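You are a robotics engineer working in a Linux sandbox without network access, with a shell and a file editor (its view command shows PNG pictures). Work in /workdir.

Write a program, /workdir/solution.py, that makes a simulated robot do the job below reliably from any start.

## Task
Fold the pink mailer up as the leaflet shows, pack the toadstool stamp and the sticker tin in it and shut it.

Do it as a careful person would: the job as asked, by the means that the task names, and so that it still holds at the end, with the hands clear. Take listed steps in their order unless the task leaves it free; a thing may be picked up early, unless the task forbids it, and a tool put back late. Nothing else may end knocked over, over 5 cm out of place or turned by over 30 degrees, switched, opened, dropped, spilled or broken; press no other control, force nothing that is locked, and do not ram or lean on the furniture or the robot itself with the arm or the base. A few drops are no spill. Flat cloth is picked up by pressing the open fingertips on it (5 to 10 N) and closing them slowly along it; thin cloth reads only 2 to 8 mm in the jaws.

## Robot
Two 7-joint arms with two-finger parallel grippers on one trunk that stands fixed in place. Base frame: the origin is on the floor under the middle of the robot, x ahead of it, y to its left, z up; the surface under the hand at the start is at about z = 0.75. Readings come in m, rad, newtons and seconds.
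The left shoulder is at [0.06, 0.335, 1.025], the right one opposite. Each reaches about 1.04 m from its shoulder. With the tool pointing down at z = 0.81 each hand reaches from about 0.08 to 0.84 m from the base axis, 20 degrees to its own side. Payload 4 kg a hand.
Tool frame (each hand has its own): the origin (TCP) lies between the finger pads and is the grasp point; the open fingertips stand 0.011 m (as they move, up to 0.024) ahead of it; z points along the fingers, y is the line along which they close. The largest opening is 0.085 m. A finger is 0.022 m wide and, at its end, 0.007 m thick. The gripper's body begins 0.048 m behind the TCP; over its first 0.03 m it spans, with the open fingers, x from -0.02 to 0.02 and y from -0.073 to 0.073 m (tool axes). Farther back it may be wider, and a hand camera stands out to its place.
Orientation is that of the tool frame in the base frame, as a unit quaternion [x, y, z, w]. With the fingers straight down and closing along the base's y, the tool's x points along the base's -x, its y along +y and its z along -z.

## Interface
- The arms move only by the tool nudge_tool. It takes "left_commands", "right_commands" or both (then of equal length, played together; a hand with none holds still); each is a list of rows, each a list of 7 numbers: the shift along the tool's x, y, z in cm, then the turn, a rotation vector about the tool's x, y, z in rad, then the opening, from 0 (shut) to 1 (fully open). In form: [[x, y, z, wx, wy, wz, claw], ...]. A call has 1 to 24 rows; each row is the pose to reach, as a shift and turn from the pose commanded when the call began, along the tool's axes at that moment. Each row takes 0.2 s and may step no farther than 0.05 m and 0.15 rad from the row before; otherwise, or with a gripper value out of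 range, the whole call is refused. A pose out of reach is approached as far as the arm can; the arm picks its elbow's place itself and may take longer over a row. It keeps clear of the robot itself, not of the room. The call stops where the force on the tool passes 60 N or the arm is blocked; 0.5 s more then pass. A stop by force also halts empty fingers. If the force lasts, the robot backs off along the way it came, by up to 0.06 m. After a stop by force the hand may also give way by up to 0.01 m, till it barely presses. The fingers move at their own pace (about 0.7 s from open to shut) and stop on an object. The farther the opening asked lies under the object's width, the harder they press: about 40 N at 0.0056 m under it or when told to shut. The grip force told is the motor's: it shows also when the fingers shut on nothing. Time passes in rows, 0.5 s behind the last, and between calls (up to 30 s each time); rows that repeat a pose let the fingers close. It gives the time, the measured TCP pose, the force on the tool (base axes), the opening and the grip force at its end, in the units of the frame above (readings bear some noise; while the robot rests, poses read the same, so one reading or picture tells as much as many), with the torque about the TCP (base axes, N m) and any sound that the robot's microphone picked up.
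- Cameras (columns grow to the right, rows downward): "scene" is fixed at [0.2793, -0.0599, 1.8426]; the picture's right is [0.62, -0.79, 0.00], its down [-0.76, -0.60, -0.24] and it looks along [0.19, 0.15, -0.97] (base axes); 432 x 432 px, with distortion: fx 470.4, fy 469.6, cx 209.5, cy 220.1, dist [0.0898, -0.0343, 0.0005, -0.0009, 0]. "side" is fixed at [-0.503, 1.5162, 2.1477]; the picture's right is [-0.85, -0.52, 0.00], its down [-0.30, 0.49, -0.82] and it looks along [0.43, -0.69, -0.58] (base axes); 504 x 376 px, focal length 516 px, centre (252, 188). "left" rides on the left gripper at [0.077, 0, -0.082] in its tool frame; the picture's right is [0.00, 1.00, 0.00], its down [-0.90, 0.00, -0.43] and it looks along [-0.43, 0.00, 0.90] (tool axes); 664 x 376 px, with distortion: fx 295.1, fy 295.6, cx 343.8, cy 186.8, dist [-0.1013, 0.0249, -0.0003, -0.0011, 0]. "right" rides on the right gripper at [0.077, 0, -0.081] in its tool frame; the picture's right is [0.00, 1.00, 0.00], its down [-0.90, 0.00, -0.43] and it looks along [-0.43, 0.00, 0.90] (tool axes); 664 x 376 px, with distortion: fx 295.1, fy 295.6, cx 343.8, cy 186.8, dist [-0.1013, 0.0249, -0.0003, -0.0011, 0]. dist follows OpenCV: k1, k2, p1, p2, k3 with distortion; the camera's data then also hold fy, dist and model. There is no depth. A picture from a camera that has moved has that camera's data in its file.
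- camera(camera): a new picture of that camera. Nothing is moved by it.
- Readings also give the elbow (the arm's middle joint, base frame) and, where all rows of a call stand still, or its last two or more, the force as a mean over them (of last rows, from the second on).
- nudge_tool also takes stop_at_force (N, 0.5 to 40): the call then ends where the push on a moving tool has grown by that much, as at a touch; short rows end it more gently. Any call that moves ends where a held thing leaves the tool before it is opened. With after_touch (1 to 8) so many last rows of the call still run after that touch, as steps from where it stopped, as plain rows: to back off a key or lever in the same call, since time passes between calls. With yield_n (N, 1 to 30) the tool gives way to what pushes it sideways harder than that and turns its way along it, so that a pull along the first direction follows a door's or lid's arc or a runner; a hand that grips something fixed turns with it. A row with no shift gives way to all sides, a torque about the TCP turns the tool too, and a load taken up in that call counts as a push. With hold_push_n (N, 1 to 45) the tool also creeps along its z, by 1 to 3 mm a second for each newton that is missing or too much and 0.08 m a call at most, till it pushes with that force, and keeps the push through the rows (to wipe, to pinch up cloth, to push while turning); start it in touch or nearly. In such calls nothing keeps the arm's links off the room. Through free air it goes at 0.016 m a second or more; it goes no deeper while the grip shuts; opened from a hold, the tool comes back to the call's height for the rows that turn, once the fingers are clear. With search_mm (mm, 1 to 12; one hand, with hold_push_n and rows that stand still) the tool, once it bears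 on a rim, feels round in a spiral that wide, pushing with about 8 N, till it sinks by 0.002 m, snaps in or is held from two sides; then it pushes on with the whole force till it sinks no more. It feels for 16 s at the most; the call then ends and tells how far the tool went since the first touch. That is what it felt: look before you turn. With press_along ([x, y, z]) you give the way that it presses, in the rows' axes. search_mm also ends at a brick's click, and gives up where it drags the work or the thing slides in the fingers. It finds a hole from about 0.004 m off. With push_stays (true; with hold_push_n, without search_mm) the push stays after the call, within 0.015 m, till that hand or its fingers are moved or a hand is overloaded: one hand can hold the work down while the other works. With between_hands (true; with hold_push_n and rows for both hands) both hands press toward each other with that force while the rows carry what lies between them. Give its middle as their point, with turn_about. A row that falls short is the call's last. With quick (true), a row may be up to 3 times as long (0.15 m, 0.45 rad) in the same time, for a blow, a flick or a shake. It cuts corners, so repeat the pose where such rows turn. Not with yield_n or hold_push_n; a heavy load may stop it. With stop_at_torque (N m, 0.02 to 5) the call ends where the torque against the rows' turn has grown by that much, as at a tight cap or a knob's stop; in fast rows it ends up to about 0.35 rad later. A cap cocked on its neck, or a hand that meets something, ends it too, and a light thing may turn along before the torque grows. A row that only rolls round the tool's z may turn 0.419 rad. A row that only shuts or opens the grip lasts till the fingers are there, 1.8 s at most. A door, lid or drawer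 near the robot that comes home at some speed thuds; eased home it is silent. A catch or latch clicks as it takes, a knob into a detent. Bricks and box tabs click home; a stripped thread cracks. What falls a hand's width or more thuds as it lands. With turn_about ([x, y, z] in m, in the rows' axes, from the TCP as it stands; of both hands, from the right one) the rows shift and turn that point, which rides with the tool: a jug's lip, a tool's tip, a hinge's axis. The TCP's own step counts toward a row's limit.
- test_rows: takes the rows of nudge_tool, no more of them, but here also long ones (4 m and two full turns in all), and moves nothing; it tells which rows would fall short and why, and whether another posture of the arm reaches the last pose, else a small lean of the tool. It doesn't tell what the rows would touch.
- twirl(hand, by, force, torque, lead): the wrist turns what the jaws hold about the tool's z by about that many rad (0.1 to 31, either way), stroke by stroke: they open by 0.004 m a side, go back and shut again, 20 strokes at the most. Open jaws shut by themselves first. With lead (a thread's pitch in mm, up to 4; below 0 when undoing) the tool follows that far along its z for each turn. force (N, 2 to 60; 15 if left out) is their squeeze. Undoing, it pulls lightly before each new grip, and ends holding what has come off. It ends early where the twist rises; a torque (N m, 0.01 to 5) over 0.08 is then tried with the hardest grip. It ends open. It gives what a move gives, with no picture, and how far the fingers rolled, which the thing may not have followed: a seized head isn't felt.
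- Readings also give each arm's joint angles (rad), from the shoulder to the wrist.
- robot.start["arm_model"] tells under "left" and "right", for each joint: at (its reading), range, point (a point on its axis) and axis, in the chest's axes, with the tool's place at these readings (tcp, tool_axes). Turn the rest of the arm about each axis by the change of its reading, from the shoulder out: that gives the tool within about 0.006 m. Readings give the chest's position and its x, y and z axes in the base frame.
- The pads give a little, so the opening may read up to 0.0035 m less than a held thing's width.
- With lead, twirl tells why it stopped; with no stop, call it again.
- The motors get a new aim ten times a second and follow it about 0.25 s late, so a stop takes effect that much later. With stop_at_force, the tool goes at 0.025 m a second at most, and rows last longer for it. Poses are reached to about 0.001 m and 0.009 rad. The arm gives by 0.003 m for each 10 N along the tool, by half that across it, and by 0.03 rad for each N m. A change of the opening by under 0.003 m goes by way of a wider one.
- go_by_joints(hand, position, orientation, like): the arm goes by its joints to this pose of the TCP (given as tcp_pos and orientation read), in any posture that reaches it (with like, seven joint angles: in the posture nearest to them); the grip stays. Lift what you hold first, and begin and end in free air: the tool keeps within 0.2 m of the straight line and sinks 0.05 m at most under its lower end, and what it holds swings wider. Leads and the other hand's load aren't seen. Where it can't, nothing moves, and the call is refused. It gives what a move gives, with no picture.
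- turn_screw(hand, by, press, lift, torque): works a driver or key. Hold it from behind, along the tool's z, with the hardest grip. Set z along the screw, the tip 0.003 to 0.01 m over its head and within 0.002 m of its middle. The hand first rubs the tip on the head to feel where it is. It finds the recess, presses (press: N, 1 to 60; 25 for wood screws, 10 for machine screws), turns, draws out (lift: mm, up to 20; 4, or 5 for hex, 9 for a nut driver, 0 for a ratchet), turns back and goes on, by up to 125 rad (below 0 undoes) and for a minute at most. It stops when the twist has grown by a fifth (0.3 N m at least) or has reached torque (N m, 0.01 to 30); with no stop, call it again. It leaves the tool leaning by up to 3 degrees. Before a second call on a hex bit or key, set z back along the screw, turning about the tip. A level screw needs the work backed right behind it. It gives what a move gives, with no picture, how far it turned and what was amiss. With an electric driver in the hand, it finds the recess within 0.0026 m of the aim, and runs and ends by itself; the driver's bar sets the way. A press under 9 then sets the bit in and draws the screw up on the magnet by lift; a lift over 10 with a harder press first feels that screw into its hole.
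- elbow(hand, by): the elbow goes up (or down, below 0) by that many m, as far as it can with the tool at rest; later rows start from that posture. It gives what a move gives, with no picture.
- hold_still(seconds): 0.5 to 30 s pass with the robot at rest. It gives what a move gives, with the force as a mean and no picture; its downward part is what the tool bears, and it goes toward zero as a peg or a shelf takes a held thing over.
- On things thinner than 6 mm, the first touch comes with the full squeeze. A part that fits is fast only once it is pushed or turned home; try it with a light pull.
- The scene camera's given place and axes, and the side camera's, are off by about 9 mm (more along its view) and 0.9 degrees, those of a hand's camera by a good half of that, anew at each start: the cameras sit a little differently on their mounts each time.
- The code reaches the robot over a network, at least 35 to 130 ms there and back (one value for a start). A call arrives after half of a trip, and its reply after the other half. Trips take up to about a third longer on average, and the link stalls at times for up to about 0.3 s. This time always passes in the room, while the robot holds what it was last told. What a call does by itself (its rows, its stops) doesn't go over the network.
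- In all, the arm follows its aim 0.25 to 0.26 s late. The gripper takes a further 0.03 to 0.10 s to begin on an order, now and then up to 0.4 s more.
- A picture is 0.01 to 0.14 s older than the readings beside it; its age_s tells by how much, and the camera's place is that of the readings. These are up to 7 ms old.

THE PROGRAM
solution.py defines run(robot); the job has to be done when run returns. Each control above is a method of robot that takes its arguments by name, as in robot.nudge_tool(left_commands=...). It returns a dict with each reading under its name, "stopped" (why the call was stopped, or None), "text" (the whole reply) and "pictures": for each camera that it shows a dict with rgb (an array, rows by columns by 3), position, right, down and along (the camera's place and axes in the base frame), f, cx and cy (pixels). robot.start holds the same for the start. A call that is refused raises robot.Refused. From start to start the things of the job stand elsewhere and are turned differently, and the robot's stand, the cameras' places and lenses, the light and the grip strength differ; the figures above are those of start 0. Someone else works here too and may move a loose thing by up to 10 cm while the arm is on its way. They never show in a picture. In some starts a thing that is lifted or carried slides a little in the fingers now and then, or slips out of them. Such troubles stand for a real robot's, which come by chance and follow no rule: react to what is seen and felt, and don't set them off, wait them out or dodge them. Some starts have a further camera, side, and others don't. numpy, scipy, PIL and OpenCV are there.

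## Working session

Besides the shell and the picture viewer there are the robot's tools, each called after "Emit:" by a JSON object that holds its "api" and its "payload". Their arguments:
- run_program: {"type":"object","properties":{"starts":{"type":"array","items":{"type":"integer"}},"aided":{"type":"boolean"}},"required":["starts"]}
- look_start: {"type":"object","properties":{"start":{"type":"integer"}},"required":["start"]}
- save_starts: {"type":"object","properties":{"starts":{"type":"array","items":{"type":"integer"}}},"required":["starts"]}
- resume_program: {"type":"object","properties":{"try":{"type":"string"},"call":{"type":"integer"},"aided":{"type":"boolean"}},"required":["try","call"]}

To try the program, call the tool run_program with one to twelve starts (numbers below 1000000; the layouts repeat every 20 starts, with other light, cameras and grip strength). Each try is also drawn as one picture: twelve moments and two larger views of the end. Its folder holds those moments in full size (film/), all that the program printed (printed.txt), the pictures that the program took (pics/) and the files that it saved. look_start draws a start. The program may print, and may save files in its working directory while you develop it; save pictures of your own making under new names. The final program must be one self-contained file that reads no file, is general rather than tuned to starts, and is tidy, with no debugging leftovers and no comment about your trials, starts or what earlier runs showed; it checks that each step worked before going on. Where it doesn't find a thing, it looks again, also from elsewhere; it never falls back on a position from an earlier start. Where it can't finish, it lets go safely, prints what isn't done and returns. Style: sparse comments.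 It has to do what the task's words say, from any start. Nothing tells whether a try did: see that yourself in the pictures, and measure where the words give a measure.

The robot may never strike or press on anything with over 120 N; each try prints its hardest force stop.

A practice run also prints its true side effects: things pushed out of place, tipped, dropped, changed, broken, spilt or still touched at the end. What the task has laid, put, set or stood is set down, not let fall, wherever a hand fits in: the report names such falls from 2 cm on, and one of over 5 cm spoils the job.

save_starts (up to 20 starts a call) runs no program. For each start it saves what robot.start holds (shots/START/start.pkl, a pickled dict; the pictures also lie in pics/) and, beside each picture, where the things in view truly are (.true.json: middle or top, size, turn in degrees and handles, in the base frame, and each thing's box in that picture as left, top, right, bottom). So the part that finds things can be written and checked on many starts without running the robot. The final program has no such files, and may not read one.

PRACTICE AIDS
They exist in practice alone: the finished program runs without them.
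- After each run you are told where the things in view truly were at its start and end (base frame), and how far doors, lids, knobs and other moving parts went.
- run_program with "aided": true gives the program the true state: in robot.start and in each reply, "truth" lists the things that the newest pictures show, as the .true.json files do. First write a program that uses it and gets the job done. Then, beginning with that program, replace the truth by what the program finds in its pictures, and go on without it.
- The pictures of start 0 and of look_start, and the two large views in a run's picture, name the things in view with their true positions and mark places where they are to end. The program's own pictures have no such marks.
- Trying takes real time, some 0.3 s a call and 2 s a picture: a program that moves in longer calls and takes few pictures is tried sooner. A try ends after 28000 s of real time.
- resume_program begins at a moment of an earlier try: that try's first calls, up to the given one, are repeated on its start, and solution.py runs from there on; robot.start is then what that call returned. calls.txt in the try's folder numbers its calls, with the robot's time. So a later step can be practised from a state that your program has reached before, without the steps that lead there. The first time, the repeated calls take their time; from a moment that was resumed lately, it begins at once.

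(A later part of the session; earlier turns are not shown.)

```bash
cd /workdir && cat steps.py
```

```text
LOOKING = Pose((235, 10, 245), (17, 12, 162))


def stand_by(arms, x, y):
    """Both hands go up beside the place, from where their cameras see it."""
    arms.frame = Frame(np.clip(x, 0.42, 0.54), np.clip(y, -0.02, 0.08))
    arms.move_both({s: [arms.aimed(s).moved(w=max(0, 170 - arms.aimed(s).tip[2]) / 2), LOOKING] for s in NAME},
                   step=42, turn=8)
    for s in NAME:
        arms.straighten(s)


def withdraw(arms):
    """Sets down what the fingers hold, loosens them and draws them straight back."""
    paths = {}
    for s in NAME:
        if arms.width(s) > max(arms.opening[s] + 5, 34) and arms.opening[s] > 25:
            with suppress(Failed):
                arms.move(s, arms.aimed(s).at_height(3), stop_at_force=6)
        pose = arms.measured(s)
        if pose.tip[2] < 225:
            pose = pose.moved(along=-2, opening=min(pose.opening + 14, FULL_OPENING))
            paths[s] = [pose] * 4 + [pose.moved(along=-np.clip(150 - pose.tip[2], 60, 110))]
    if paths:
        arms.move_both(paths, step=15)


def slide_flat(arms, goal):
    """Squeezes the flat blank between two fingertips on opposite edges and slides it."""
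    def fingers(edges, off, w=-0.5):
        return {s: Pose(at + outward * (11 + off) + w * W, (0, 0, azimuth))
                for s, (at, outward, azimuth) in edges.items()}

    def stretch(edges):
        return max(np.linalg.norm(arms.from_pose(s, pose)[0] - arms.linkage[s].points[1])
                   for s, pose in fingers(edges, 12).items())

    lid_side = RIGHT if goal.turn < 0 else LEFT
    across = {s: (vec(134.5, 79, 0), U, 90) for s in NAME}
    lengthwise = {lid_side: (vec(15, TUCK_END, 0), V, 180), -lid_side: (vec(25, -LID_HINGE, 0), -V, 0)}
    edges = lengthwise if abs(arms.frame.turn) > 50 else min(across, lengthwise, key=stretch)
    arms.approach(fingers(edges, 12, 12), 50)
    squeeze = fingers(edges, -3.5)
    arms.move_both({s: [fingers(edges, 12)[s], squeeze[s]] for s in NAME}, step=4, rest=2); rep(arms, 1, 'squeeze'); rep(arms, -1, 'squeeze')
    arms.carry(squeeze, goal); rep(arms, 1, 'slid')
    arms.move_both({s: [fingers(edges, 4)[s], fingers(edges, 10)[s], fingers(edges, 10, 50)[s]] for s in NAME})


def slide_standing(arms, s, goal, angle):
    """Slides the mailer by its upright lid."""
    at = BACK_FLAP.point(angle, BACK_FLAP.length - 25)
    grip = Pose(at + vec(25, 0, -3), rot(U, angle - 90) @ attitude(8, 0, 90), FULL_OPENING)
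    arms.approach({s: grip}, 70)
    grip = grip.moved(opening=0)
    arms.move(s, grip, rest=4); rep(arms, s, f'grip {arms.width(s):.1f}')
    arms.carry({s: grip}, goal); rep(arms, s, 'slid')
    arms.move(s, grip.moved(opening=60), rest=3)
    arms.move(s, grip.moved(u=80, along=-30, opening=60))


def press(arms, s, pose, force):
    """Presses straight down from a pose that just touches."""
    arms.approach({s: pose.moved(along=-15)}, 95)
    pose = pose.moved(*pose.R[:2, 2] * -force / 4, -1.5 - force / 3)
    arms.move(s, pose, step=5, rest=3)
    for _ in range(3):
        error = arms.force(s) - force * W
        if np.linalg.norm(error[:2]) < 0.1 * force + 0.5 and abs(error[2]) < 0.2 * force:
            break
        pose = pose.moved(*np.clip(error * vec(0.5, 0.5, 0.33), -5, 5))
        arms.move(s, pose, rest=3)
    pass; rep(arms, s, 'held')


def hold(arms, s, u, v, lean, force):
    press(arms, s, Pose((u, v, 0), lean).at_height(CARD), force)


def let_go(arms, s, distance=100.0):
    pose = arms.measured(s)
    pose = Pose(pose.tip + 5 * W, arms.aimed(s).R, arms.opening[s])
    arms.move(s, pose, pose.moved(along=-distance))


def unpinch(arms, s, opening):
    pose = arms.aimed(s).moved(opening=opening)
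    arms.move(s, pose, rest=3)
    arms.move(s, pose.moved(along=-110))


class Flap:
    """Hand poses at a flap that turns up about a crease of the base."""
    GAP = 51.0

    def __init__(self, outward, crease, length, azimuth, lean, push):
        self.n, self.e = outward, np.cross(W, outward)
        self.crease, self.length, self.lean, self.push = crease, length, lean, push
        self.upright = attitude(0, 0, azimuth)

    def point(self, angle, radius, outside=0.0):
        c, s = cs(angle)
        return self.n * (self.crease + radius * c + outside * s) + W * (CARD / 2 + radius * s - outside * c)

    def pose(self, at, lean, margin=0.0, gap=GAP, yaw=0.0, roll=0.0, finger=0):
        """The fingers' side touches `at`, `margin` above their tips."""
        R = rot(self.e, lean) @ rot(W, yaw) @ rot(self.n, roll) @ self.upright
        aside = finger * (gap / 2 + 7) * self.e
        return Pose(at + aside, R, gap, self.upright.T @ (aside - 11 * self.n + margin * W))

    def at_edge(self, radius, yaw, roll):
        return self.pose(self.point(0, radius), 0, yaw=yaw, roll=roll, finger=np.sign(yaw)).at_height(-0.8)

    def sweep(self, way, gap=GAP):
        """Poses along (angle, radius, lean) marks; the fingers push the edge first, later the face."""
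        way = np.array(way, float)
        poses = []
        for angle in np.linspace(way[0, 0], way[-1, 0], int(abs(way[-1, 0] - way[0, 0]) / 6) + 2):
            radius, lean = (np.interp(angle, way[:, 0], way[:, i]) for i in (1, 2))
            if angle + lean < 90:
                poses.append(self.pose(self.point(angle, self.length, CARD / 2), lean, self.length - radius, gap))
            else:
                poses.append(self.pose(self.point(angle, radius, CARD / 2), lean, 0, gap))
        return poses


BACK_FLAP = Flap(V, HALF_DEPTH, TUCK_END - HALF_DEPTH, 180, 35, 4.0)
FRONT_FLAP = Flap(-V, HALF_DEPTH, WALL, 180, 32, 8.0)
SIDE_FLAP = Flap(U, HALF_WIDTH, INNER_END - HALF_WIDTH, 90, 35, 4.0)


def raise_flap(arms, s, flap, upright):
    """One fingertip raises the flat flap's edge by friction, then the other gets under it and stands it up."""
    length = flap.length
    start = flap.at_edge(length + 7, 4, 0)
    arms.move(s, start.moved(w=100), start.moved(w=15))
    arms.move(s, start, step=4, rest=2)
    radius = length - flap.push * 0.6
    for _ in range(4):
        arms.move(s, flap.at_edge(radius, 4, 0), step=3, rest=3); rep(arms, s, f'in {length - radius:.1f}')
        missing = flap.push - arms.force(s) @ flap.n
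        if abs(missing) < 0.2 * flap.push:
            break
        radius -= missing * 0.6
    give = (flap.push - missing) * 0.6
    arms.move(s, *[flap.at_edge(radius - roll / 15, 4, roll) for roll in np.linspace(1, 7.5, 7)],
              *[flap.at_edge(radius - 0.5, yaw, 7.5) for yaw in (2, 0, -2, -4)], rest=2); rep(arms, s, 'yaw')
    path = []
    for height in np.arange(9.5, 23, 1.5):
        level = min(1, (height - 8) / 6)
        lean = min(flap.lean, 2.6 * (height - 8))
        edge = flap.point(np.degrees(np.arcsin(height / length)), radius + give * lean / 70)
        path.append(flap.pose(edge, lean, 8, yaw=4 * (level - 1), roll=7.5 * (1 - level), finger=-1))
    arms.move(s, *path, rest=2); rep(arms, s, 'ramp')
    angles = np.linspace(np.degrees(np.arcsin(25 / length)), 45, int(length / 20) + 4)
    path = flap.sweep([(23, length - 18, flap.lean), (50, length - 20, flap.lean), (upright, length - 20, 25)])
    arms.move(s, *[flap.pose(flap.point(a, length - 2), flap.lean, 8 + a / 5) for a in angles], *path[5:], rest=2); rep(arms, s, 'up')
    arms.move(s, *path[::-1], path[0].moved(*flap.n * 10), path[0].moved(*flap.n * 10 + 50 * W))


def start_wall(arms, s, e):
    if e == BACK:
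        hold(arms, -s, 10, -20, (15, -20, 40), 25)
    else:
        hold(arms, -s, 18, -3, (33, 0, 90), 32)
    raise_flap(arms, s, BACK_FLAP if e == BACK else FRONT_FLAP, 95)
    let_go(arms, -s)


def overfold_wall(arms, s, e, rest):
    """Folds a wall far inward, so that it springs back to about upright."""
    flap = BACK_FLAP if e == BACK else FRONT_FLAP
    length = flap.length
    if e == BACK:
        hold(arms, -s, 134, -25, (40, 0, 60), 20)
        way = [(rest - 12, length - 22, 30), (100, length - 25, 25), (120, 150, 20), (132, 90, 15), (135, 47, 15)]
    else:
        hold(arms, -s, 112, 25, (40, 0, 95), 34)
        way = [(rest - 15, length - 18, 30), (80, length - 14, 25), (135, 47, 0)]
    path = [pose.moved(u=22 * e) for pose in flap.sweep(way, 0)]
    arms.move(s, path[0].moved(*flap.n * 8, along=-40), path[0].moved(*flap.n * 8))
    arms.move(s, *path, step=18, rest=2); rep(arms, s, '135')
    low = flap.pose(flap.point(146, 50, CARD / 2), 0, gap=0).moved(u=10 if e == BACK else -20)
    for depth in (12, 21, 27):
        arms.move(s, low.moved(w=-depth), step=3, rest=2); rep(arms, s, depth)
        if arms.force(s)[2] > 30:
            break
    back = [pose for pose in path[::-1] if pose.tip @ flap.n < flap.point(60, length) @ flap.n + 11]
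    arms.move(s, *back, back[-1].moved(w=80))
    let_go(arms, -s)


class Corner:
    """Poses of the shut fingers as they swing a flap about an upright crease."""

    def __init__(self, u, v, height, way):
        self.crease, self.height, self.way = vec(u, v, 0), height, np.array(way, float)

    def pose(self, angle, back_off=0.0):
        *lean, radius = (np.interp(angle, self.way[:, 0], column) for column in self.way.T[1:])
        R, (c, s), e = attitude(*lean), cs(angle), np.sign(self.crease[1])
        along, push = vec(c, -e * s, 0), vec(-s, -e * c, 0)
        reach = 11 * abs(R[:, 0] @ push) + 7 * abs(R[:, 1] @ push) + CARD / 2 + back_off
        return Pose(self.crease + radius * along - reach * push, R).at_height(self.height)


# Each mark: the flap's angle, the hand's lean outward and backward, its camera's azimuth, the radius.
EARS = {BACK: Corner(EAR_HINGE, HALF_DEPTH + 2.5, 6, [
            (0, 45, 5, 138, 40), (35, 40, -12, 132, 39), (70, 38, -13, 146, 39), (105, 28, -12, 160, 38),
            (145, 18, -17, 165, 36), (170, 14, -20, 165, 36)]),
        FRONT: Corner(EAR_HINGE, -HALF_DEPTH - 2.5, 6, [
            (0, 5, -18, 175, 39), (45, 18, -16, 175, 39), (90, 24, 0, 165, 39), (135, 12, 9, 155, 38),
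            (170, 4, 8, 170, 36)])}
WING = Corner(WING_HINGE, HALF_DEPTH + 5, 96, [
    (0, 35, 10, 140, 38), (45, 35, -4, 140, 38), (90, 30, -8, 160, 38), (135, 20, -16, 165, 38), (180, 14, -20, 165, 38)])


def swing(arms, s, corner, back_off=28.0):
    start = corner.pose(0, back_off)
    arms.move(s, start.moved(along=-80, w=40), start.moved(along=-25))
    arms.move(s, start, step=8)
    arms.move(s, *map(corner.pose, np.arange(0, corner.way[-1, 0] + 1, 10)), rest=2); rep(arms, s, 'swung')
    arms.move(s, *map(corner.pose, np.arange(160, 69, -15)), corner.pose(70).moved(along=-50, w=50)); rep(arms, s, 'off')


def fold_ears(arms, s, ends):
    hold(arms, -s, 150, -10, (20, 0, 90), 25)
    for e in ends:
        swing(arms, s, EARS[e])
    let_go(arms, -s)


def start_side(arms, s):
    hold(arms, -s, 15, 0, (22, -2, 90), 22)
    raise_flap(arms, s, SIDE_FLAP, 92)
    let_go(arms, -s, 150)


def turned(pose, flap, angle):
    """The pose as it turns with a flap."""
    crease, turn = flap.point(0, 0), rot(flap.e, -angle)
    return Pose(crease + turn @ (pose.tip - crease), turn @ pose.R, pose.opening)


def hold_ear(arms, s, wall):
    """Pinches a back ear and presses it down, which holds the back wall upright."""
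    grip = turned(Pose((86, 26, 32), (0, -3, 180), 28), BACK_FLAP, max(wall - 75, 0))
    arms.approach({s: grip})
    grip = grip.moved(opening=0)
    arms.move(s, grip, rest=4); rep(arms, s, f'ear {arms.width(s):.1f}')
    if wall < 85:
        grip = turned(grip, BACK_FLAP, min(86 - wall, 20))
        arms.move(s, grip, turn=3, rest=2)
        for _ in range(2):
            grip = grip.moved(*np.clip((arms.force(s) - 12 * W) * vec(0.5, 0.5, 0.4), -5, 5))
            arms.move(s, grip, rest=3); rep(arms, s, 'pressed')


def hold_wall(arms, s, v=-20.0, lean=-10.0):
    """Pinches a finished side wall."""
    grip = Pose((85, v, 32), (0, lean, 180), 36)
    arms.approach({s: grip})
    arms.move(s, grip.moved(opening=0), rest=4)
    arms.move(s, grip.moved(w=-2.5, opening=0), rest=2); rep(arms, s, f'wall {arms.width(s):.1f}')


def right_front_wall(arms, s):
    poke = Pose((40, -60, 42), (0, 0, 150))
    arms.move(s, poke.moved(v=-30, w=70), poke.moved(v=-30))
    arms.move(s, poke, step=8, rest=2); rep(arms, s, 'poke')
    arms.move(s, poke.moved(v=-30), poke.moved(v=-30, w=100))


def pinch(u, opening, w=10):
    return Pose((u, -3, w), (0, -3, 180), opening)


def roll_side(arms, s, rest):
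    """One finger of the open hand rolls the side over the ears."""
    def finger(u, w, edge=-7.0):
        return Pose(vec(u, -3, w) + rot(V, 10) @ U * (33 - edge), (10, -3, 180), 66)

    def rolled(angle):
        (c, n), radius = cs(angle), np.interp(angle, (12, 36, 96, 132), (48, 38, 38, 48))
        return finger(85 - radius * n + 2 * c, 62 + radius * c + 2 * n, np.interp(angle, (70, 110), (-7, 0)))

    flap = SIDE_FLAP
    path = [finger(*(flap.point(a, flap.length, CARD / 2) - rot(V, 10) @ W * 16)[::2])
            for a in np.arange(min(rest, 80) - 14, 80, 7)]
    arms.move(s, path[0].moved(u=10, w=70), path[0].moved(u=10))
    arms.move(s, *path, *[finger(*flap.point(a, 108, CARD / 2)[::2]) for a in (84, 92)], rest=2); rep(arms, s, '92')
    arms.move(s, *map(rolled, range(12, 97, 12)), rest=2); rep(arms, s, '96')
    arms.move(s, *map(rolled, range(108, 145, 12)), rest=2); rep(arms, s, '144')


def gather_side(arms, s, rest):
    """Takes a side that is already curled: one finger stands it up, the other draws its inner wall down."""
    def astride_side(angle, w=52):
        return turned(Pose((70, -3, w), (0, -3, min(90 + angle, 180)), 40), SIDE_FLAP, angle - 90)

    arms.move(s, astride_side(rest - 5, 140), astride_side(rest - 5, 80)); rep(arms, s, 'over')
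    arms.move(s, astride_side(rest - 5), step=8); rep(arms, s, 'down')
    arms.move(s, *map(astride_side, np.linspace(rest - 5, 91, 9)), rest=1); rep(arms, s, 'stood')
    arms.move(s, pinch(63, 55, 39), step=3, rest=1); rep(arms, s, f'gap {arms.width(s):.1f}')
    arms.move(s, pinch(68, 46, 27), pinch(74, 34, 22), step=3, rest=1); rep(arms, s, f'gap {arms.width(s):.1f}')


def pinch_home(arms, s, by_ear):
    """Pinches the rolled side until its tabs click into the base."""
    arms.sounds = ''
    arms.move(s, pinch(80, 34, 22), step=3, rest=3); rep(arms, s, f'shut {arms.width(s):.1f}')
    arms.move(s, pinch(82, 26), step=3, rest=3); rep(arms, s, f'shut {arms.width(s):.1f}')
    for tilt in (-3, -3, 0, 3):
        for u, opening in ((84, 17), (85, 10), (85, 0)):
            arms.move(s, pinch(u, opening), step=3, rest=3); rep(arms, s, f'shut {arms.width(s):.1f}')
        if arms.width(s) > 30:
            raise Failed('the side is wedged between the fingers')
        if arms.width(s) < 12 and 'click' not in arms.sounds:
            # A light pinch, stroked downward, draws the tabs into their slots.
            arms.move(s, *[pinch(85, 18)] * 3, pinch(85, 18, 20), rest=1)
            arms.move(s, pinch(85, 8, 20), rest=3); rep(arms, s, f'light {arms.width(s):.1f}')
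            arms.move(s, pinch(85, 8, 9), step=3, rest=2); rep(arms, s, f'stroke {arms.width(s):.1f}')
            if by_ear and 'click' not in arms.sounds:
                # A back wall that is off upright stands in the way of the side's top.
                arms.move(-s, turned(arms.aimed(-s), BACK_FLAP, tilt), turn=3, rest=2); rep(arms, -s, 'eased')
        arms.move(s, pinch(83, 22), step=3, rest=3); rep(arms, s, 'open')
        if 'click' in arms.sounds:
            break
    arms.move(s, pinch(83, 22, 120)); rep(arms, s, 'up')


def seat_side(arms, s):
    """Presses a standing side's tabs all the way into their slots."""
    press(arms, s, Pose((82, -3, WALL + 4), (0, -3, 180)), 20)
    let_go(arms, s)


def above(arms, s, thing, swivel=0.0):
    """The open hand over a thing, ready to close across its width."""
    u, v, _ = arms.frame.to_local(thing.place.origin)
    azimuth = 120 if thing.round else (s * thing.place.turn + 25) % 180 - 25
    azimuth += swivel if azimuth < 65 else -swivel
    return Pose((s * u, v, 110), (0, 0, azimuth - s * arms.frame.turn), thing.width + 28)


def pick(arms, s, thing):
    grip = above(arms, s, thing).moved(w=-106)
    arms.move(s, grip.moved(w=106), grip.moved(w=24), step=15)
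    arms.move(s, grip, stop_at_force=8)
    grip = grip.moved(opening=thing.width - 10)
    arms.move(s, grip, rest=4); rep(arms, s, f'picked {arms.width(s):.1f}')
    if abs(arms.width(s) - thing.width) > 4:
        raise Failed(f'the {thing.name} is not in the fingers')
    arms.move(s, grip.moved(w=12), step=6, carrying=True)


def set_down(arms, s, thing, pose):
    arms.move(s, pose, step=3, rest=2, carrying=True); rep(arms, s, 'set')
    if abs(arms.width(s) - thing.width) > 4:
        raise Failed(f'the {thing.name} has slipped')
    arms.move(s, pose.moved(opening=thing.width + 7), rest=3)
    arms.move(s, pose.moved(w=30, opening=thing.width + 7))


def park(arms, s, thing, place):
    u, v, _ = arms.frame.to_local(place.origin)
    held = arms.aimed(s)
    pose = Pose((s * u, v, 3), held.R, held.opening)
    arms.move(s, pose.moved(w=13), step=20, carrying=True)
    set_down(arms, s, thing, pose)


def put_inside(arms, s, thing, u):
    """Carries the thing low to the mailer's side, then over the wall."""
    held = arms.aimed(s)
    down = Pose((s * u, 0, 3 + CARD), rot(U, 6) @ attitude(0, 0, 180), held.opening)
    beside = Pose((180, -2, 16), (0, 0, 180), held.opening)
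    arms.move(s, beside, beside.moved(w=66), down.moved(w=76), down.moved(w=12), step=20, carrying=True)
    set_down(arms, s, thing, down)
    arms.move(s, arms.aimed(s).moved(w=70))


def push_aside(arms, s, thing, goal):
    """Moves a thing in the mailer toward this hand's side of it."""
    u, v, _ = arms.frame.to_local(thing.place.origin)
    start, end = (Pose((at, np.clip(v, -12, 6), 8), (0, -6, 180)) for at in (s * u - 42, goal - thing.width / 2 - 7))
    arms.approach({s: start.moved(w=20)})
    arms.move(s, start, stop_at_force=8)
    arms.move(s, end, step=8, rest=1); rep(arms, s, 'pushed')
    arms.move(s, end.moved(u=-8), end.moved(u=-8, w=100))


def fold_wing(arms, s):
    hold_wall(arms, -s)
    swing(arms, s, WING, 24)
    unpinch(arms, -s, 36)


def crease_tuck(arms, s, rest):
    """Pinches the tuck flap and turns it about its crease."""
    def grip(angle, opening=0.0):
        crease, turn = BACK_FLAP.point(88 - angle / 20, TUCK_HINGE - HALF_DEPTH), rot(U, angle - 2)
        return Pose(crease + turn @ vec(12, 0, 22), turn @ attitude(36, 0, 90), opening)

    hold_wall(arms, -s)
    start = 6 * max(0, round(rest / 6))
    arms.move(s, grip(start, 50).moved(along=-80), grip(start, 50))
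    arms.move(s, grip(start), rest=4); rep(arms, s, f'tuck {arms.width(s):.1f}')
    arms.move(s, *map(grip, range(start + 6, 85, 6)), rest=2); rep(arms, s, 84)
    arms.move(s, *map(grip, range(78, 41, -6)), grip(42, 30), rest=3)
    arms.move(s, grip(42, 30).moved(along=-80))
    unpinch(arms, -s, 36)


LID, TUCK = TUCK_HINGE - LID_HINGE, TUCK_END - TUCK_HINGE
AJAR = 62


def on_lid(angle, radius):
    return vec(-15, HALF_DEPTH, WALL + CARD / 2) + rot(U, angle) @ vec(0, CARD / 2, radius)


def lid_hand(at, lean, gap):
    return Pose(at, rot(U, -lean) @ attitude(35, 0, 90), gap, (-11, 0, 0))


def on_tuck(lid, tuck, radius):
    return on_lid(lid, LID) + CARD / 2 * (rot(U, lid + tuck) - rot(U, lid)) @ V + radius * rot(U, lid + tuck) @ W


def astride(lid, tuck, lean, radius, slack):
    """One fingertip on the tuck's face, the other `slack` off the lid's; the hand leans back by `lean`."""
    out, across, at = rot(U, lid) @ V, rot(U, -lean) @ V, on_tuck(lid, tuck, radius)
    gap = (on_lid(lid, LID) - at) @ out / (across @ out) + slack
    return lid_hand(at + across * gap / 2, lean, gap)


def thirds(marks):
    return [a + t * (b - a) for a, b in zip(np.array(marks), np.array(marks[1:])) for t in (1 / 3, 2 / 3, 1)]


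def steady(arms, s):
    """Presses on a side wall's top, clear of the lid's way."""
    press(arms, s, Pose((93, -8, WALL + 3.5), (14, 0, -90)), 30)
    arms.keep_pushing(s, 32); rep(arms, s, 'stays')


def shut_lid(arms, s, lid):
    """Pinches the tuck flap inward, lowers it behind the front wall and presses the lid home."""
    steady(arms, -s)
    pressing = [lid_hand(on_lid(angle, 72) - rot(U, -lean) @ V * 40, lean, 80)
                for angle, lean in ((73, -28), (80, -20), (88, -12), (92.5, -10))]
    if lid < AJAR:
        bend = [(lid, 30, 15, 42, 24), (lid, 45, 15, 43, 20), (lid + 13, 70, 12, 42, 18), (lid + 15, 101, 10, 38, 12),
                (lid / 2 + 18, 106, 4, 35, 0)]
        lower = [bend[-1], (32, 109, -6, 34, 0), (48, 112, -16, 32.5, 0), (60, 113, -25, 31.5, 0), (72, 111, -30, 28, 0)]
        arms.move(s, astride(*bend[0]).moved(along=-70), astride(*bend[0]))
        arms.move(s, *[astride(*mark) for mark in thirds(bend)], rest=1); rep(arms, s, 'in')
        arms.move(s, *[astride(*mark).moved(opening=arms.opening[s]) for mark in thirds(lower)], rest=1); rep(arms, s, 'in')
    else:
        arms.move(s, pressing[0].moved(w=100), pressing[0].moved(w=30))
    arms.move(s, pressing[0], step=5, rest=2); rep(arms, s, 'let')
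    arms.move(s, *pressing[1:], step=5, rest=2); rep(arms, s, 'home')
    loose = pressing[-1].moved(w=6)
    arms.move(s, loose, loose.moved(v=44), step=8, rest=2); rep(arms, s, 'square')
    arms.move(s, loose.moved(v=-12, w=10), loose.moved(v=-30, w=105)); rep(arms, s, 'off')
    let_go(arms, -s)


def raise_lid(arms, s, lid, tuck):
    """Pushes a half-shut lid back up by the tuck flap's edge."""
    def finger(angle):
        bend = np.interp(angle, (lid - 40, lid), (tuck * 0.6, tuck))
        lean = np.clip(angle + bend - 10, 10, 40)
        return Pose(on_tuck(angle, bend, TUCK) + 15 * U, (10, -lean, 180), 0, (-11, 0, -18))

    steady(arms, -s)
    start = finger(lid).moved(v=-22, w=-8)
    arms.move(s, start.moved(along=-80), start)
    arms.move(s, *map(finger, np.arange(lid, -19, -6)), rest=2); rep(arms, s, 'raised')
    arms.move(s, *map(finger, (-5, 10)), finger(10).moved(v=-40, w=50)); rep(arms, s, 'off')
    let_go(arms, -s)
```

```bash
cd /workdir && cat job.py things.py
```

```text
WORK_PLACE = Frame(0.52, 0.07)
CLEARED = {RIGHT: (0.32, 0.37), LEFT: (0.385, 0.42)}
SURVEY = Pose((150, 0, 270), (8, 0, 90)), Pose((200, 0, 250), (14, -4, 15))


class Job:
    def __init__(self, robot):
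        self.robot = robot
        self.eyes = Eyes(robot)
        self.arms = Arms(robot, Frame(0.45, 0.02), self.watch)
        self.place = WORK_PLACE
        self.loose = [STAMP, TIN]
        self.wary, self.alarmed = True, False

    def angle(self, *name):
        return self.eyes.angles.get(name if len(name) > 1 else name[0], 0.0)

    def watch(self):
        if self.wary and self.eyes.mailer_moved():
            self.alarmed = True
            raise Failed('the mailer seems to have been moved')

    def look_round(self, found):
        """Looks again from elsewhere until something is found, and tells if it is."""
        arms = self.arms
        if found():
            return True
        arms.frame = Frame(0.48, 0.04)
        for pose in SURVEY:
            arms.move_both({s: [pose] for s in NAME}, step=42, turn=8)
            self.eyes.look()
            if success := found():
                break
        stand_by(arms, 0.48, 0.04)
        arms.frame = self.eyes.frame
        return success

    def look(self, expected={}, near=None):
        near = near or self.eyes.frame
        stand_by(self.arms, *near.origin[:2])
        self.eyes.look()
        if not self.look_round(lambda: self.eyes.follow(near, expected)):
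            raise Failed('the mailer cannot be made out')
        self.arms.frame = self.eyes.frame
        show(self)

    def find(self, thing):
        if not self.look_round(lambda: self.eyes.spot(thing, self.eyes.views)):
            raise Failed(f'the {thing.name} is not to be seen')
        return self.eyes.frame.to_local(thing.place.origin)

    def survey(self):
        """Finds the flat blank and trues the cameras on it."""
        arms, eyes = self.arms, self.eyes
        for _ in range(3):
            stand_by(arms, 0.45, 0.02)
            eyes.look()
            if not self.look_round(eyes.find_blank):
                continue
            views = eyes.views
            x, y, _ = eyes.frame.to_world((0, 50, 0))
            arms.frame = Frame(np.clip(x, 0.46, 0.52), np.clip(y, 0, 0.08))
            for pose in SURVEY:
                arms.move_both({s: [pose] for s in NAME}, step=42, turn=8)
                views = views + eyes.take(*NAME.values())
            if eyes.calibrate(views):
                for thing in self.loose:
                    eyes.spot(thing, views)
                return self.look()
        raise Failed('the flat blank is not to be seen')

    def attempt(self, what, step, expected, near=None):
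        print('>', what)
        before, self.alarmed = self.eyes.frame, False
        try:
            step()
        except Failed as trouble:
            print(f'trouble when trying to {what}: {trouble}')
            withdraw(self.arms)
        self.look(expected, near)
        # Where a move was only a reflection on the arm, the next attempt goes on regardless.
        self.wary = not self.alarmed or np.linalg.norm(self.eyes.frame.origin - before.origin) > 0.003

    def achieve(self, what, done, step, expected={}, tries=3, near=None, prepare=True):
        """Repeats a step until a look shows that it has worked."""
        for tried in range(tries + 1):
            if done():
                return
            if tried == tries:
                raise Failed(f'could not {what}')
            if prepare:
                self.prepare()
            self.attempt(what, step, expected, near)

    def in_place(self):
        frame = self.eyes.frame
        return np.linalg.norm(frame.origin - self.place.origin) < 0.025 and abs(frame.turn - self.place.turn) < 12

    def free_place(self, thing):
        """Where to put a thing that lies in the way of the folding; None if it does not."""
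        x, y, _ = thing.place.origin
        s = RIGHT if y < self.eyes.frame.origin[1] else LEFT
        edge = np.clip(0.3 - s * self.eyes.frame.to_world((0, 50, 0))[1], *CLEARED[s])
        if -s * y < edge:
            return Frame(np.clip(x, 0.43, 0.55), -s * (edge + 0.035))

    def prepare(self):
        """Clears the table round the mailer and slides it to where the hands work on it."""
        for thing in self.loose:
            def clear():
                if not self.eyes.spot(thing, self.eyes.views) and not thing.place:
                    self.find(thing)
                return not self.free_place(thing)
            self.achieve(f'move the {thing.name} out of the way', clear, lambda: self.put_away(thing), tries=5, prepare=False)
        wall = self.angle('wall', BACK)
        if wall < 8:
            slide = lambda: slide_flat(self.arms, self.place)
        elif wall > 65 and self.angle('tuck') < 15:
            slide = lambda: slide_standing(self.arms, RIGHT if self.eyes.frame.turn < 0 else LEFT, self.place, wall)
        else:
            return
        self.achieve('slide the mailer within reach', self.in_place, slide, near=self.place, prepare=False)

    def take(self, thing):
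        """Looks at the thing from right above, or from other sides if it glares, and picks it up."""
        arms = self.arms
        s = RIGHT if thing.place.origin[1] < self.eyes.frame.origin[1] else LEFT
        for swivel, higher in ((0, 0), (70, 20), (35, 110)):
            arms.move(s, above(arms, s, thing, swivel).moved(w=higher), step=42, turn=8)
            if self.eyes.spot(thing, self.eyes.take(NAME[s])):
                pick(arms, s, thing)
                return s
        thing.place = None
        raise Failed(f'the {thing.name} is not where it was')

    def put_away(self, thing):
        s = self.take(thing)
        place = self.free_place(thing) or thing.place
        park(self.arms, s, thing, place)
        thing.place = place

    def fold_walls(self):
        arms = self.arms
        s = RIGHT if self.eyes.frame.turn < 0 else LEFT
        for e, label, hand, self.place in ((BACK, 'back', s, Frame(0.41, 0.05 * s, -54 * s)), (FRONT, 'front', RIGHT, WORK_PLACE)):
            self.achieve(f'lift the {label} wall', lambda: self.angle('wall', e) > 25,
                         lambda: start_wall(arms, hand, e), {('wall', e): 43}, tries=4)
            self.achieve(f'stand the {label} wall up', lambda: self.angle('wall', e) > 75,
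                         lambda: overfold_wall(arms, hand, e, self.angle('wall', e)), {('wall', e): 84, **{('ear', s, e): -15 for s in NAME}})

    def fold_ears(self):
        for s in NAME:
            def open_ears():
                return [e for e in (BACK, FRONT) if self.angle('ear', s, e) < 70]
            self.achieve(f'fold the {NAME[s]} ears in', lambda: not open_ears(),
                         lambda: fold_ears(self.arms, s, open_ears()), {('ear', s, e): 89 for e in (BACK, FRONT)})

    def fold_sides(self):
        arms = self.arms
        for s in NAME:
            self.achieve(f'lift the {NAME[s]} outer wall', lambda: self.angle('outer', s) > 22,
                         lambda: start_side(arms, s), {('outer', s): 42}, tries=4)
        for s in NAME:
            self.lock_side(s)

    def lock_side(self, s):
        """Rolls the side in and presses it home; one that has not caught springs back and is taken up again."""
        arms = self.arms
        expected = {('outer', s): 90, ('top', s): 86, ('inner', s): 94, ('wall', BACK): 89, ('wall', FRONT): 86}
        first = self.angle('outer', -s) < 80
        seated = False

        def roll():
            if first:
                hold_ear(arms, -s, self.angle('wall', BACK))
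                if self.angle('wall', FRONT) < 85:
                    right_front_wall(arms, s)
            else:
                hold_wall(arms, -s, 0, -4)
            curled = self.angle('top', s) + self.angle('inner', s) > 60
            (gather_side if curled else roll_side)(arms, s, self.angle('outer', s))
            pinch_home(arms, s, by_ear=first)
            unpinch(arms, -s, 24 if first else 36)

        def step():
            nonlocal seated
            if self.angle('outer', s) > 80:
                seat_side(arms, s)
                seated = True
            else:
                seated = False
                roll()

        self.achieve(f'lock the {NAME[s]} inner wall', lambda: seated and self.angle('outer', s) > 80, step, expected, tries=6)

    def pack(self):
        """The stamp goes in first and is pushed to the left, which leaves room for the fingers round the tin."""
        def inside(thing):
            u, v, _ = self.find(thing)
            return abs(u) < 70 and abs(v) < 40

        self.loose = []
        self.achieve('pack the stamp', lambda: inside(STAMP),
                     lambda: put_inside(self.arms, self.take(STAMP), STAMP, -14), tries=5)
        self.achieve('make room for the tin', lambda: self.find(STAMP)[0] < -38,
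                     lambda: push_aside(self.arms, LEFT, STAMP, 41))
        self.achieve('pack the tin', lambda: inside(TIN),
                     lambda: put_inside(self.arms, self.take(TIN), TIN, 18), tries=5)

    def shut(self):
        arms = self.arms
        wings = {('wing', s): 91 for s in NAME}
        for _ in range(4):
            if self.angle('lid') < AJAR:
                self.achieve('raise the lid', lambda: self.angle('lid') < 12,
                             lambda: raise_lid(arms, RIGHT, self.angle('lid'), self.angle('tuck')), {'lid': 0, 'tuck': 30, **wings})
                for s in NAME:
                    self.achieve(f'fold the {NAME[s]} wing', lambda: self.angle('wing', s) > 80,
                                 lambda: fold_wing(arms, s), {('wing', s): 91})
                self.achieve('crease the tuck flap', lambda: self.angle('tuck') > 36,
                             lambda: crease_tuck(arms, RIGHT, self.angle('tuck')), {'tuck': 44})
            lean = self.angle('lid') + 1.5 * (self.angle('wall', BACK) - 89.5)
            self.attempt('shut the lid', lambda: shut_lid(arms, RIGHT, lean), {'lid': 91, 'tuck': 89, **wings})
            if self.angle('lid') > 75 and self.angle('lid') + self.angle('tuck') > 150:
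                return
        raise Failed('the lid does not stay shut')


def run(robot):
    job = Job(robot)
    stages = [(job.survey, 'find the mailer'), (job.fold_walls, 'fold the front and back walls'),
              (job.fold_ears, 'fold the ears'), (job.fold_sides, 'fold the side walls'),
              (job.pack, 'pack the stamp and the tin'), (job.shut, 'shut the lid')]
    for i, (stage, _) in enumerate(stages):
        try:
            stage()
        except (Failed, robot.Refused) as trouble:
            print(f'Stopped: {trouble}. Not done: ' + ', '.join(words for _, words in stages[i:]) + '.')
            with suppress(Failed, robot.Refused):
                withdraw(job.arms)
            return
    print('The mailer is folded, packed and shut.')


class Thing:
    def __init__(self, name, length, width, height):
        self.name, self.length, self.width, self.height = name, length, width, height
        self.round = length == width
        self.place = None


STAMP = Thing('toadstool stamp', 52, 40, 18)
TIN = Thing('sticker tin', 52, 52, 17)
```

```bash
cd /workdir && cat eyes.py; cat mk.sh final.py
```

```text
CREASES = [name for name in PANELS if name != 'base']


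def rim(outline, spacing=7.0):
    """Points along a panel's outline, and the outward normal at each."""
    points, normals = [], []
    following = np.roll(outline, -1, axis=0)
    sense = np.sign(np.cross(outline, following)[:, 2].sum())
    for a, b in zip(outline, following):
        length = np.linalg.norm(b - a)
        n = int(length / spacing)
        points += [a + (b - a) * (i + 0.5) / n for i in range(n)]
        normals += [np.cross(b - a, W) * sense / length] * n
    return np.reshape(points, (-1, 3)), np.reshape(normals, (-1, 3))


RIMS = {name: rim(panel[3]) for name, panel in PANELS.items()}


def posed(state):
    """Each panel's place in the room (m). A state is x, y (mm), the turn and the crease angles."""
    frame = Frame(*state[:2] / 1000, state[2])
    return {name: (frame.R @ R / 1000, frame.to_world(t))
            for name, (R, t) in placements(dict(zip(CREASES, state[3:]))).items()}


def sample(image, pixels):
    pixels = np.float32(pixels).reshape(len(pixels), -1, 2)
    return cv2.remap(np.float32(image), pixels, None, cv2.INTER_LINEAR)


def opened(mask, size):
    return cv2.morphologyEx(np.uint8(mask), cv2.MORPH_OPEN, np.ones((size, size))) > 0


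class Camera:
    def __init__(self, on_hand):
        self.on_hand = on_hand
        self.wood = None
        self.shift, self.tilt = np.zeros(3), np.zeros(3)


class View:
    """A picture, with its colours taken relative to the table's."""

    def __init__(self, camera, picture):
        self.camera = camera
        self.position = vec(*picture['position'])
        self.axes = np.array([picture[key] for key in ('right', 'down', 'along')])
        self.focal = vec(picture['f'], picture.get('fy', picture['f']))
        self.centre = vec(picture['cx'], picture['cy'])
        self.lens = vec(*picture.get('dist', np.zeros(5)))
        rgb = cv2.GaussianBlur(np.float32(picture['rgb']), (0, 0), 0.7) + 2
        if camera.wood is None:
            camera.wood = self.table_colour(rgb)
        red, green, blue = cv2.split(rgb / camera.wood)
        warm, cool = np.log(red / green), np.log(blue / green)
        self.cool = cool
        self.glow = red - green + 0.45 * (blue - green)
        self.rosy = (warm + 0.45 * cool) * (red > 45)
        self.pink = (self.rosy > 0.15) & (cool > 0.15)
        self.wood = self.without_things((abs(self.rosy) < 0.18) & (cool < 0.13) & (green > 40))
        self.teal = (self.rosy < -0.16) & (warm < -0.24)
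        # White paper speaks against the leaflet's pink drawings; from above, white may be an arm.
        paper = opened((abs(self.rosy) < 0.1) & (cool > 0.2) & (green > 60), 3) & camera.on_hand
        self.votes = np.float32(self.pink - 2.0 * self.wood - paper)

    def table_colour(self, rgb):
        grid = np.mgrid[0.33:0.66:0.01, -0.5:0.5:0.01, TABLE:1].reshape(3, -1).T
        colours = sample(rgb, self.project(grid))[:, 0]
        colours = colours[(colours[:, 1] > 50) & (colours[:, 0] < 252)]
        if len(colours) < 50:
            raise Failed('a camera does not show the table')
        colours /= colours[:, 1:2]
        return np.median(colours[colours[:, 2] < np.percentile(colours[:, 2], 10) + 0.07], axis=0)

    def without_things(self, mask):
        """The mask less its patches that are no larger than the wooden stamp."""
        _, labels, boxes, _ = cv2.connectedComponentsWithStats(np.uint8(mask), connectivity=4)
        return mask & (boxes[labels, cv2.CC_STAT_AREA] > (0.07 * self.focal[0] / (self.position[2] - TABLE)) ** 2)

    def project(self, points):
        c = (points - self.position) @ self.axes.T
        c = c + np.cross(self.camera.tilt, c) + self.camera.shift
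        x, y = c[:, :2].T / np.maximum(c[:, 2], 0.03)
        k1, k2, p1, p2, _ = self.lens
        r = np.minimum(x * x + y * y, 2.5)
        k = 1 + k1 * r + k2 * r * r + 2 * (p1 * y + p2 * x)
        return np.c_[x * k + p2 * r, y * k + p1 * r] * self.focal + self.centre

    def on_level(self, pixels, z):
        rays = cv2.undistortPoints(((pixels - self.centre) / self.focal)[:, None], np.eye(3), self.lens)[:, 0]
        rays = np.c_[rays, np.ones(len(rays))]
        rays = (rays - np.cross(self.camera.tilt, rays)) @ self.axes
        eye = self.position - self.camera.shift @ self.axes
        return eye + rays * (z - eye[2]) / np.minimum(rays[:, 2:], -0.05)

    def silhouette(self, placed):
        corners = [PANELS[name][3] @ R.T + t for name, (R, t) in placed.items()]
        pixels = np.int32(self.project(np.vstack(corners)) * 8)
        mask = np.zeros(self.pink.shape, np.uint8)
        for polygon in np.split(pixels, np.cumsum([len(c) for c in corners[:-1]])):
            cv2.fillPoly(mask, [polygon], 1, shift=3)
        return mask

    def edges(self, placed, reach):
        """Pairs points of the model's outline with the nearest border between pink and wood."""
        found, mask = {}, self.silhouette(placed)
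        offsets = np.arange(-reach - 1, reach + 1.1, 0.5)
        for name, (R, t) in placed.items():
            points, normals = RIMS[name]
            sight = (self.position - t) @ R * 1e6 - points
            facing = sight[:, 2] / np.linalg.norm(sight, axis=1)
            points = points + np.outer(np.sign(facing), W) * CARD / 2
            at, out, side = (self.project((points + d) @ R.T + t) for d in (0, normals, np.cross(W, normals)))
            across = (side - at)[:, ::-1] * (1, -1)
            across *= np.sign(np.sum(across * (out - at), axis=1))[:, None]
            across /= np.linalg.norm(across, axis=1)[:, None] + 1e-9
            profile = sample(self.glow, at[:, None] + across[:, None] * offsets[:, None])
            fall = profile[:, :-2] - profile[:, 2:]
            rows, i = np.arange(len(at)), np.argmax(fall[:, 1:-1], axis=1) + 1
            a, b, c = (fall[rows, i + k] for k in (-1, 0, 1))
            border = at + across * (offsets[i + 1] + (c - a) / (4 * np.maximum(2 * b - a - c, 1e-3)))[:, None]
            good = ((abs(facing) > 0.12) & (b >= a) & (b >= c) & (b > 5) & (sample(mask, at + 4 * across)[:, 0] == 0)
                    & (sample(self.pink, border - 2 * across)[:, 0] > 0.5)
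                    & (sample(self.wood, border + 4 * across)[:, 0] > 0.5))
            found[name] = points[good], across[good], border[good]
        _, across, border = (np.vstack(part) for part in zip(*found.values()))

        def misses(placed):
            points = np.vstack([found[name][0] @ R.T + t for name, (R, t) in placed.items()])
            return np.sum((self.project(points) - border) * across, axis=1)
        return misses

    def cut_edges(self):
        """The card's cut edges, where they show as pale lines on the pink."""
        lines = cv2.morphologyEx(self.glow, cv2.MORPH_BLACKHAT, np.ones((7, 7)))
        return cv2.GaussianBlur(np.clip(lines - 4, 0, 20), (0, 0), 1.5)

    def patches(self, mask, z):
        """The pixels and the moments (mm) of each small patch, taken to lie at that height."""
        count, labels, boxes, _ = cv2.connectedComponentsWithStats(np.uint8(mask))
        for i in range(1, count):
            if 20 < boxes[i, cv2.CC_STAT_AREA] < 12000:
                hull = cv2.convexHull(cv2.findNonZero(np.uint8(labels == i)))[:, 0]
                yield labels == i, cv2.moments(np.float32(self.on_level(hull, z)[:, :2] * 1000))

    def tins(self):
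        for patch, m in self.patches(self.teal, TABLE + TIN.height / 2000):
            if 1600 < m['m00'] < 4500:
                yield patch.sum(), Frame(*vec(m['m10'], m['m01']) / m['m00'] / 1000)

    def stamps(self):
        """The toadstool's red cap is a half disc that lies along the stamp, just off its middle."""
        for patch, m in self.patches(self.rosy > 0.2, TABLE + STAMP.height / 1000):
            if not 140 < m['m00'] < 400 or self.glow[patch].mean() < 25 or self.cool[patch].mean() > 0.29:
                continue
            spreads, axes = np.linalg.eigh(np.array([[m['mu20'], m['mu11']], [m['mu11'], m['mu02']]]) / m['m00'])
            if 6 < spreads[0] < 20 and 21 < spreads[1] < 58:
                x, y = axes[:, 0]
                skew = m['mu30'] * x ** 3 + 3 * m['mu21'] * x * x * y + 3 * m['mu12'] * x * y * y + m['mu03'] * y ** 3
                middle = vec(m['m10'], m['m01']) / m['m00'] - axes[:, 0] * np.sign(skew) * 5
                yield self.glow[patch].sum(), Frame(*middle / 1000, np.degrees(np.arctan2(x, -y)))


class Eyes:
    def __init__(self, robot):
        self.robot = robot
        self.cameras = {name: Camera(name != 'scene') for name in ('scene', *NAME.values())}
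        self.state = np.zeros(3 + len(CREASES))
        self.views = []

    @property
    def frame(self):
        return Frame(*self.state[:2] / 1000, (self.state[2] + 180) % 360 - 180)

    @property
    def angles(self):
        return dict(zip(CREASES, self.state[3:]))

    def take(self, *names):
        return [View(self.cameras[name], self.robot.camera(camera=name)['pictures'][name]) for name in names]

    def look(self):
        self.views = self.take(*self.cameras)

    def cover(self, state):
        """The votes of the pixels within the model's silhouette."""
        placed = posed(state)
        return sum(float(np.vdot(view.votes, np.float32(view.silhouette(placed)))) for view in self.views)

    def agreement(self, views):
        """The share of pink among the pink and wooden pixels within the model's silhouette."""
        masks = [cv2.erode(view.silhouette(posed(self.state)), np.ones((3, 3))) > 0 for view in views]
        pink = sum(view.pink[mask].sum() for view, mask in zip(views, masks))
        wood = sum(view.wood[mask].sum() for view, mask in zip(views, masks))
        return pink / (pink + wood + 1), pink

    def climb(self, state, steps):
        """Slides and turns the model while that covers more pink."""
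        best = self.cover(state)
        moves = np.eye(len(state))[:3] * vec(1, 1, 0.4)[:, None]
        for step in steps:
            for _ in range(12):
                before = best
                for move in (*moves, *-moves):
                    score = self.cover(state + step * move)
                    if score > best:
                        best, state = score, state + step * move
                if best == before:
                    break
        return state

    def search(self, state):
        """Tries the model all round the pink that lies on the table."""
        points = np.vstack([view.on_level(np.argwhere(view.pink)[::11, ::-1], TABLE) for view in self.views])
        points = points[(points[:, 0] < 0.72) & (points[:, 0] > 0.15) & (abs(points[:, 1]) < 0.45)]
        if len(points) < 100:
            return state
        middle = Frame(*np.median(points, axis=0)[:2])
        guesses = [np.r_[(middle.origin - Frame(0, 0, turn).R @ (0, 0.05, 0))[:2] * 1000, turn, state[3:]]
                   for turn in range(-180, 180, 15)]
        guesses = [self.climb(guess, (24, 12)) for guess in sorted(guesses, key=self.cover)[-5:]]
        return self.climb(max(guesses, key=self.cover), (6, 3))

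    def scan(self, name, angles, score):
        trials = np.tile(self.state, (len(angles), 1))
        trials[:, 3 + CREASES.index(name)] = angles
        self.state = max(trials, key=score)

    def trace(self, name):
        """Reads a flap's angle off its cut edges, where it stands in front of other pink."""
        lines = [view.cut_edges() for view in self.views]

        def score(state):
            R, t = posed(state)[name]
            points = RIMS[name][0] @ R.T + t
            return sum(sample(line, view.project(points)).sum() for line, view in zip(lines, self.views))
        self.scan(name, np.arange(20, 131, 2), score)

    def refine(self, spread):
        """Fits the model's outline to the borders in the pictures."""
        prior = self.state
        for reach in (8, 4, 2):
            edges = [view.edges(posed(self.state), reach) for view in self.views]

            def misses(state):
                placed = posed(state)
                return np.concatenate([softened(edge(placed), reach / 3) for edge in edges] + [(state - prior) / spread])
            self.state = solve(misses, self.state)

    def find_blank(self):
        self.state = self.search(self.state)
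        return self.agreement(self.views)[0] > 0.85

    def calibrate(self, views):
        """Fits the flat blank's place and the errors of the cameras' mounts to views from several sides."""
        cameras = list(self.cameras.values())

        def apply(x):
            self.state[:3] = x[:3]
            for camera, error in zip(cameras, x[3:].reshape(-1, 6)):
                camera.shift, camera.tilt = error[:3] * 0.008, error[3:] * 0.012
            return posed(self.state)

        x = np.r_[self.state[:3], np.zeros(6 * len(cameras))]
        for reach in (16, 12, 8, 4, 2):
            edges = [view.edges(apply(x), reach) for view in views]

            def misses(x):
                placed = apply(x)
                return np.concatenate([softened(edge(placed), reach / 3) for edge in edges] + [x[3:]])
            x = solve(misses, x)
        apply(x)
        return self.agreement(views)[0] > 0.99

    def follow(self, near, expected):
        """Finds the mailer's place and its creases' angles anew; `expected` tells which may have changed."""
        before = self.state
        prior = np.r_[near.origin[:2] * 1000, near.turn, [expected.get(*item) for item in self.angles.items()]]
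        ranges = dict(zip(CREASES, np.sort([before[3:], prior[3:]], axis=0).T))
        for free, lost, beyond, needed in ((expected, False, 20, 0.985), (expected, True, 20, 0.985),
                                           (CREASES, False, 20, 0.985), (CREASES, False, 130, 0.992)):
            self.state = self.search(prior) if lost else prior
            for steps in ((16, 8, 4), (4, 2)):
                self.state = self.climb(self.state, steps)
                for name in free:
                    low, high = np.clip(ranges[name] + (-beyond, beyond), -20, 110)
                    self.scan(name, np.arange(low, high + 1, 5),
                              lambda state: self.cover(state) - 3 * abs(state - prior)[3:].sum())
            self.refine(np.r_[50, 50, 20, [15 if name in free else 4 if abs(angle) > 8 else 1
                                           for name, angle in self.angles.items()]])
            share, count = self.agreement(self.views)
            if share > needed and count > 8000:
                for name in expected:
                    if name[0] == 'ear' and self.angles[name] > 20:
                        self.trace(name)
                return True
        self.state = before
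        return False

    def spot(self, thing, views):
        """Places the thing where the views show it best, and tells if they show it."""
        seen = [(quality, place) for view in views for quality, place in (view.tins() if thing.round else view.stamps())
                if 0.2 < place.origin[0] < 0.73 and abs(place.origin[1]) < 0.62]
        if seen:
            thing.place = max(seen, key=lambda item: item[0])[1]
        return bool(seen)

    def mailer_moved(self):
        view, = self.take('scene')
        view.wood = view.without_things(opened(view.wood, 5))
        share, count = self.agreement([view])
        return share < 0.97 and count > 300


def softened(misses, scale):
    """Residuals whose squares grow slowly beyond the scale."""
    return np.sign(misses) * np.sqrt(np.log1p((misses / scale) ** 2)) * 0.4


def solve(misses, x):
    for _ in range(3):
        now = misses(x)
        J = np.array([(misses(x + d) - now) / 0.01 for d in np.eye(len(x)) * 0.01]).T
        x = x - np.linalg.lstsq(J, now, rcond=None)[0]
    return x
#!/bin/bash
# usage: mk.sh [try@call ...]   (EXTRA=file appends a test driver)
cd /workdir
R="REPLAY = ["; for a in "$@"; do R="$R('${a%@*}', ${a#*@}), "; done; R="$R]"
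( cat core.py model.py things.py dbg.py eyes.py steps.py job.py $EXTRA; echo; echo "$R"; cat dev.py ) > solution.py
python3 -m py_compile solution.py
import re, ast
src = ''.join(open(f'/workdir/{f}.py').read() for f in 'core model things eyes steps job'.split())
src = re.sub(r"\n *pass; rep\(.*", '', src)
src = re.sub(r"; rep\(.*", '', src)
src = re.sub(r"\n *(note\(self\)|show\(self\)|print\('>', what\))(?=\n)", '', src)
src = re.sub(r"\n{4,}", '\n\n\n', src)
head = '"""Folds the pink mailer, packs the toadstool stamp and the sticker tin in it and shuts it."""\n'
src = head + src
ast.parse(src)
assert not re.search(r"\b(rep|note|show|where)\(|truth|open\(", src), re.search(r"\b(rep|note|show|where)\(|truth|open\(", src)
open('/workdir/solution.py', 'w').write(src)
print(len(src.splitlines()), 'lines, longest', max(map(len, src.splitlines())))
```

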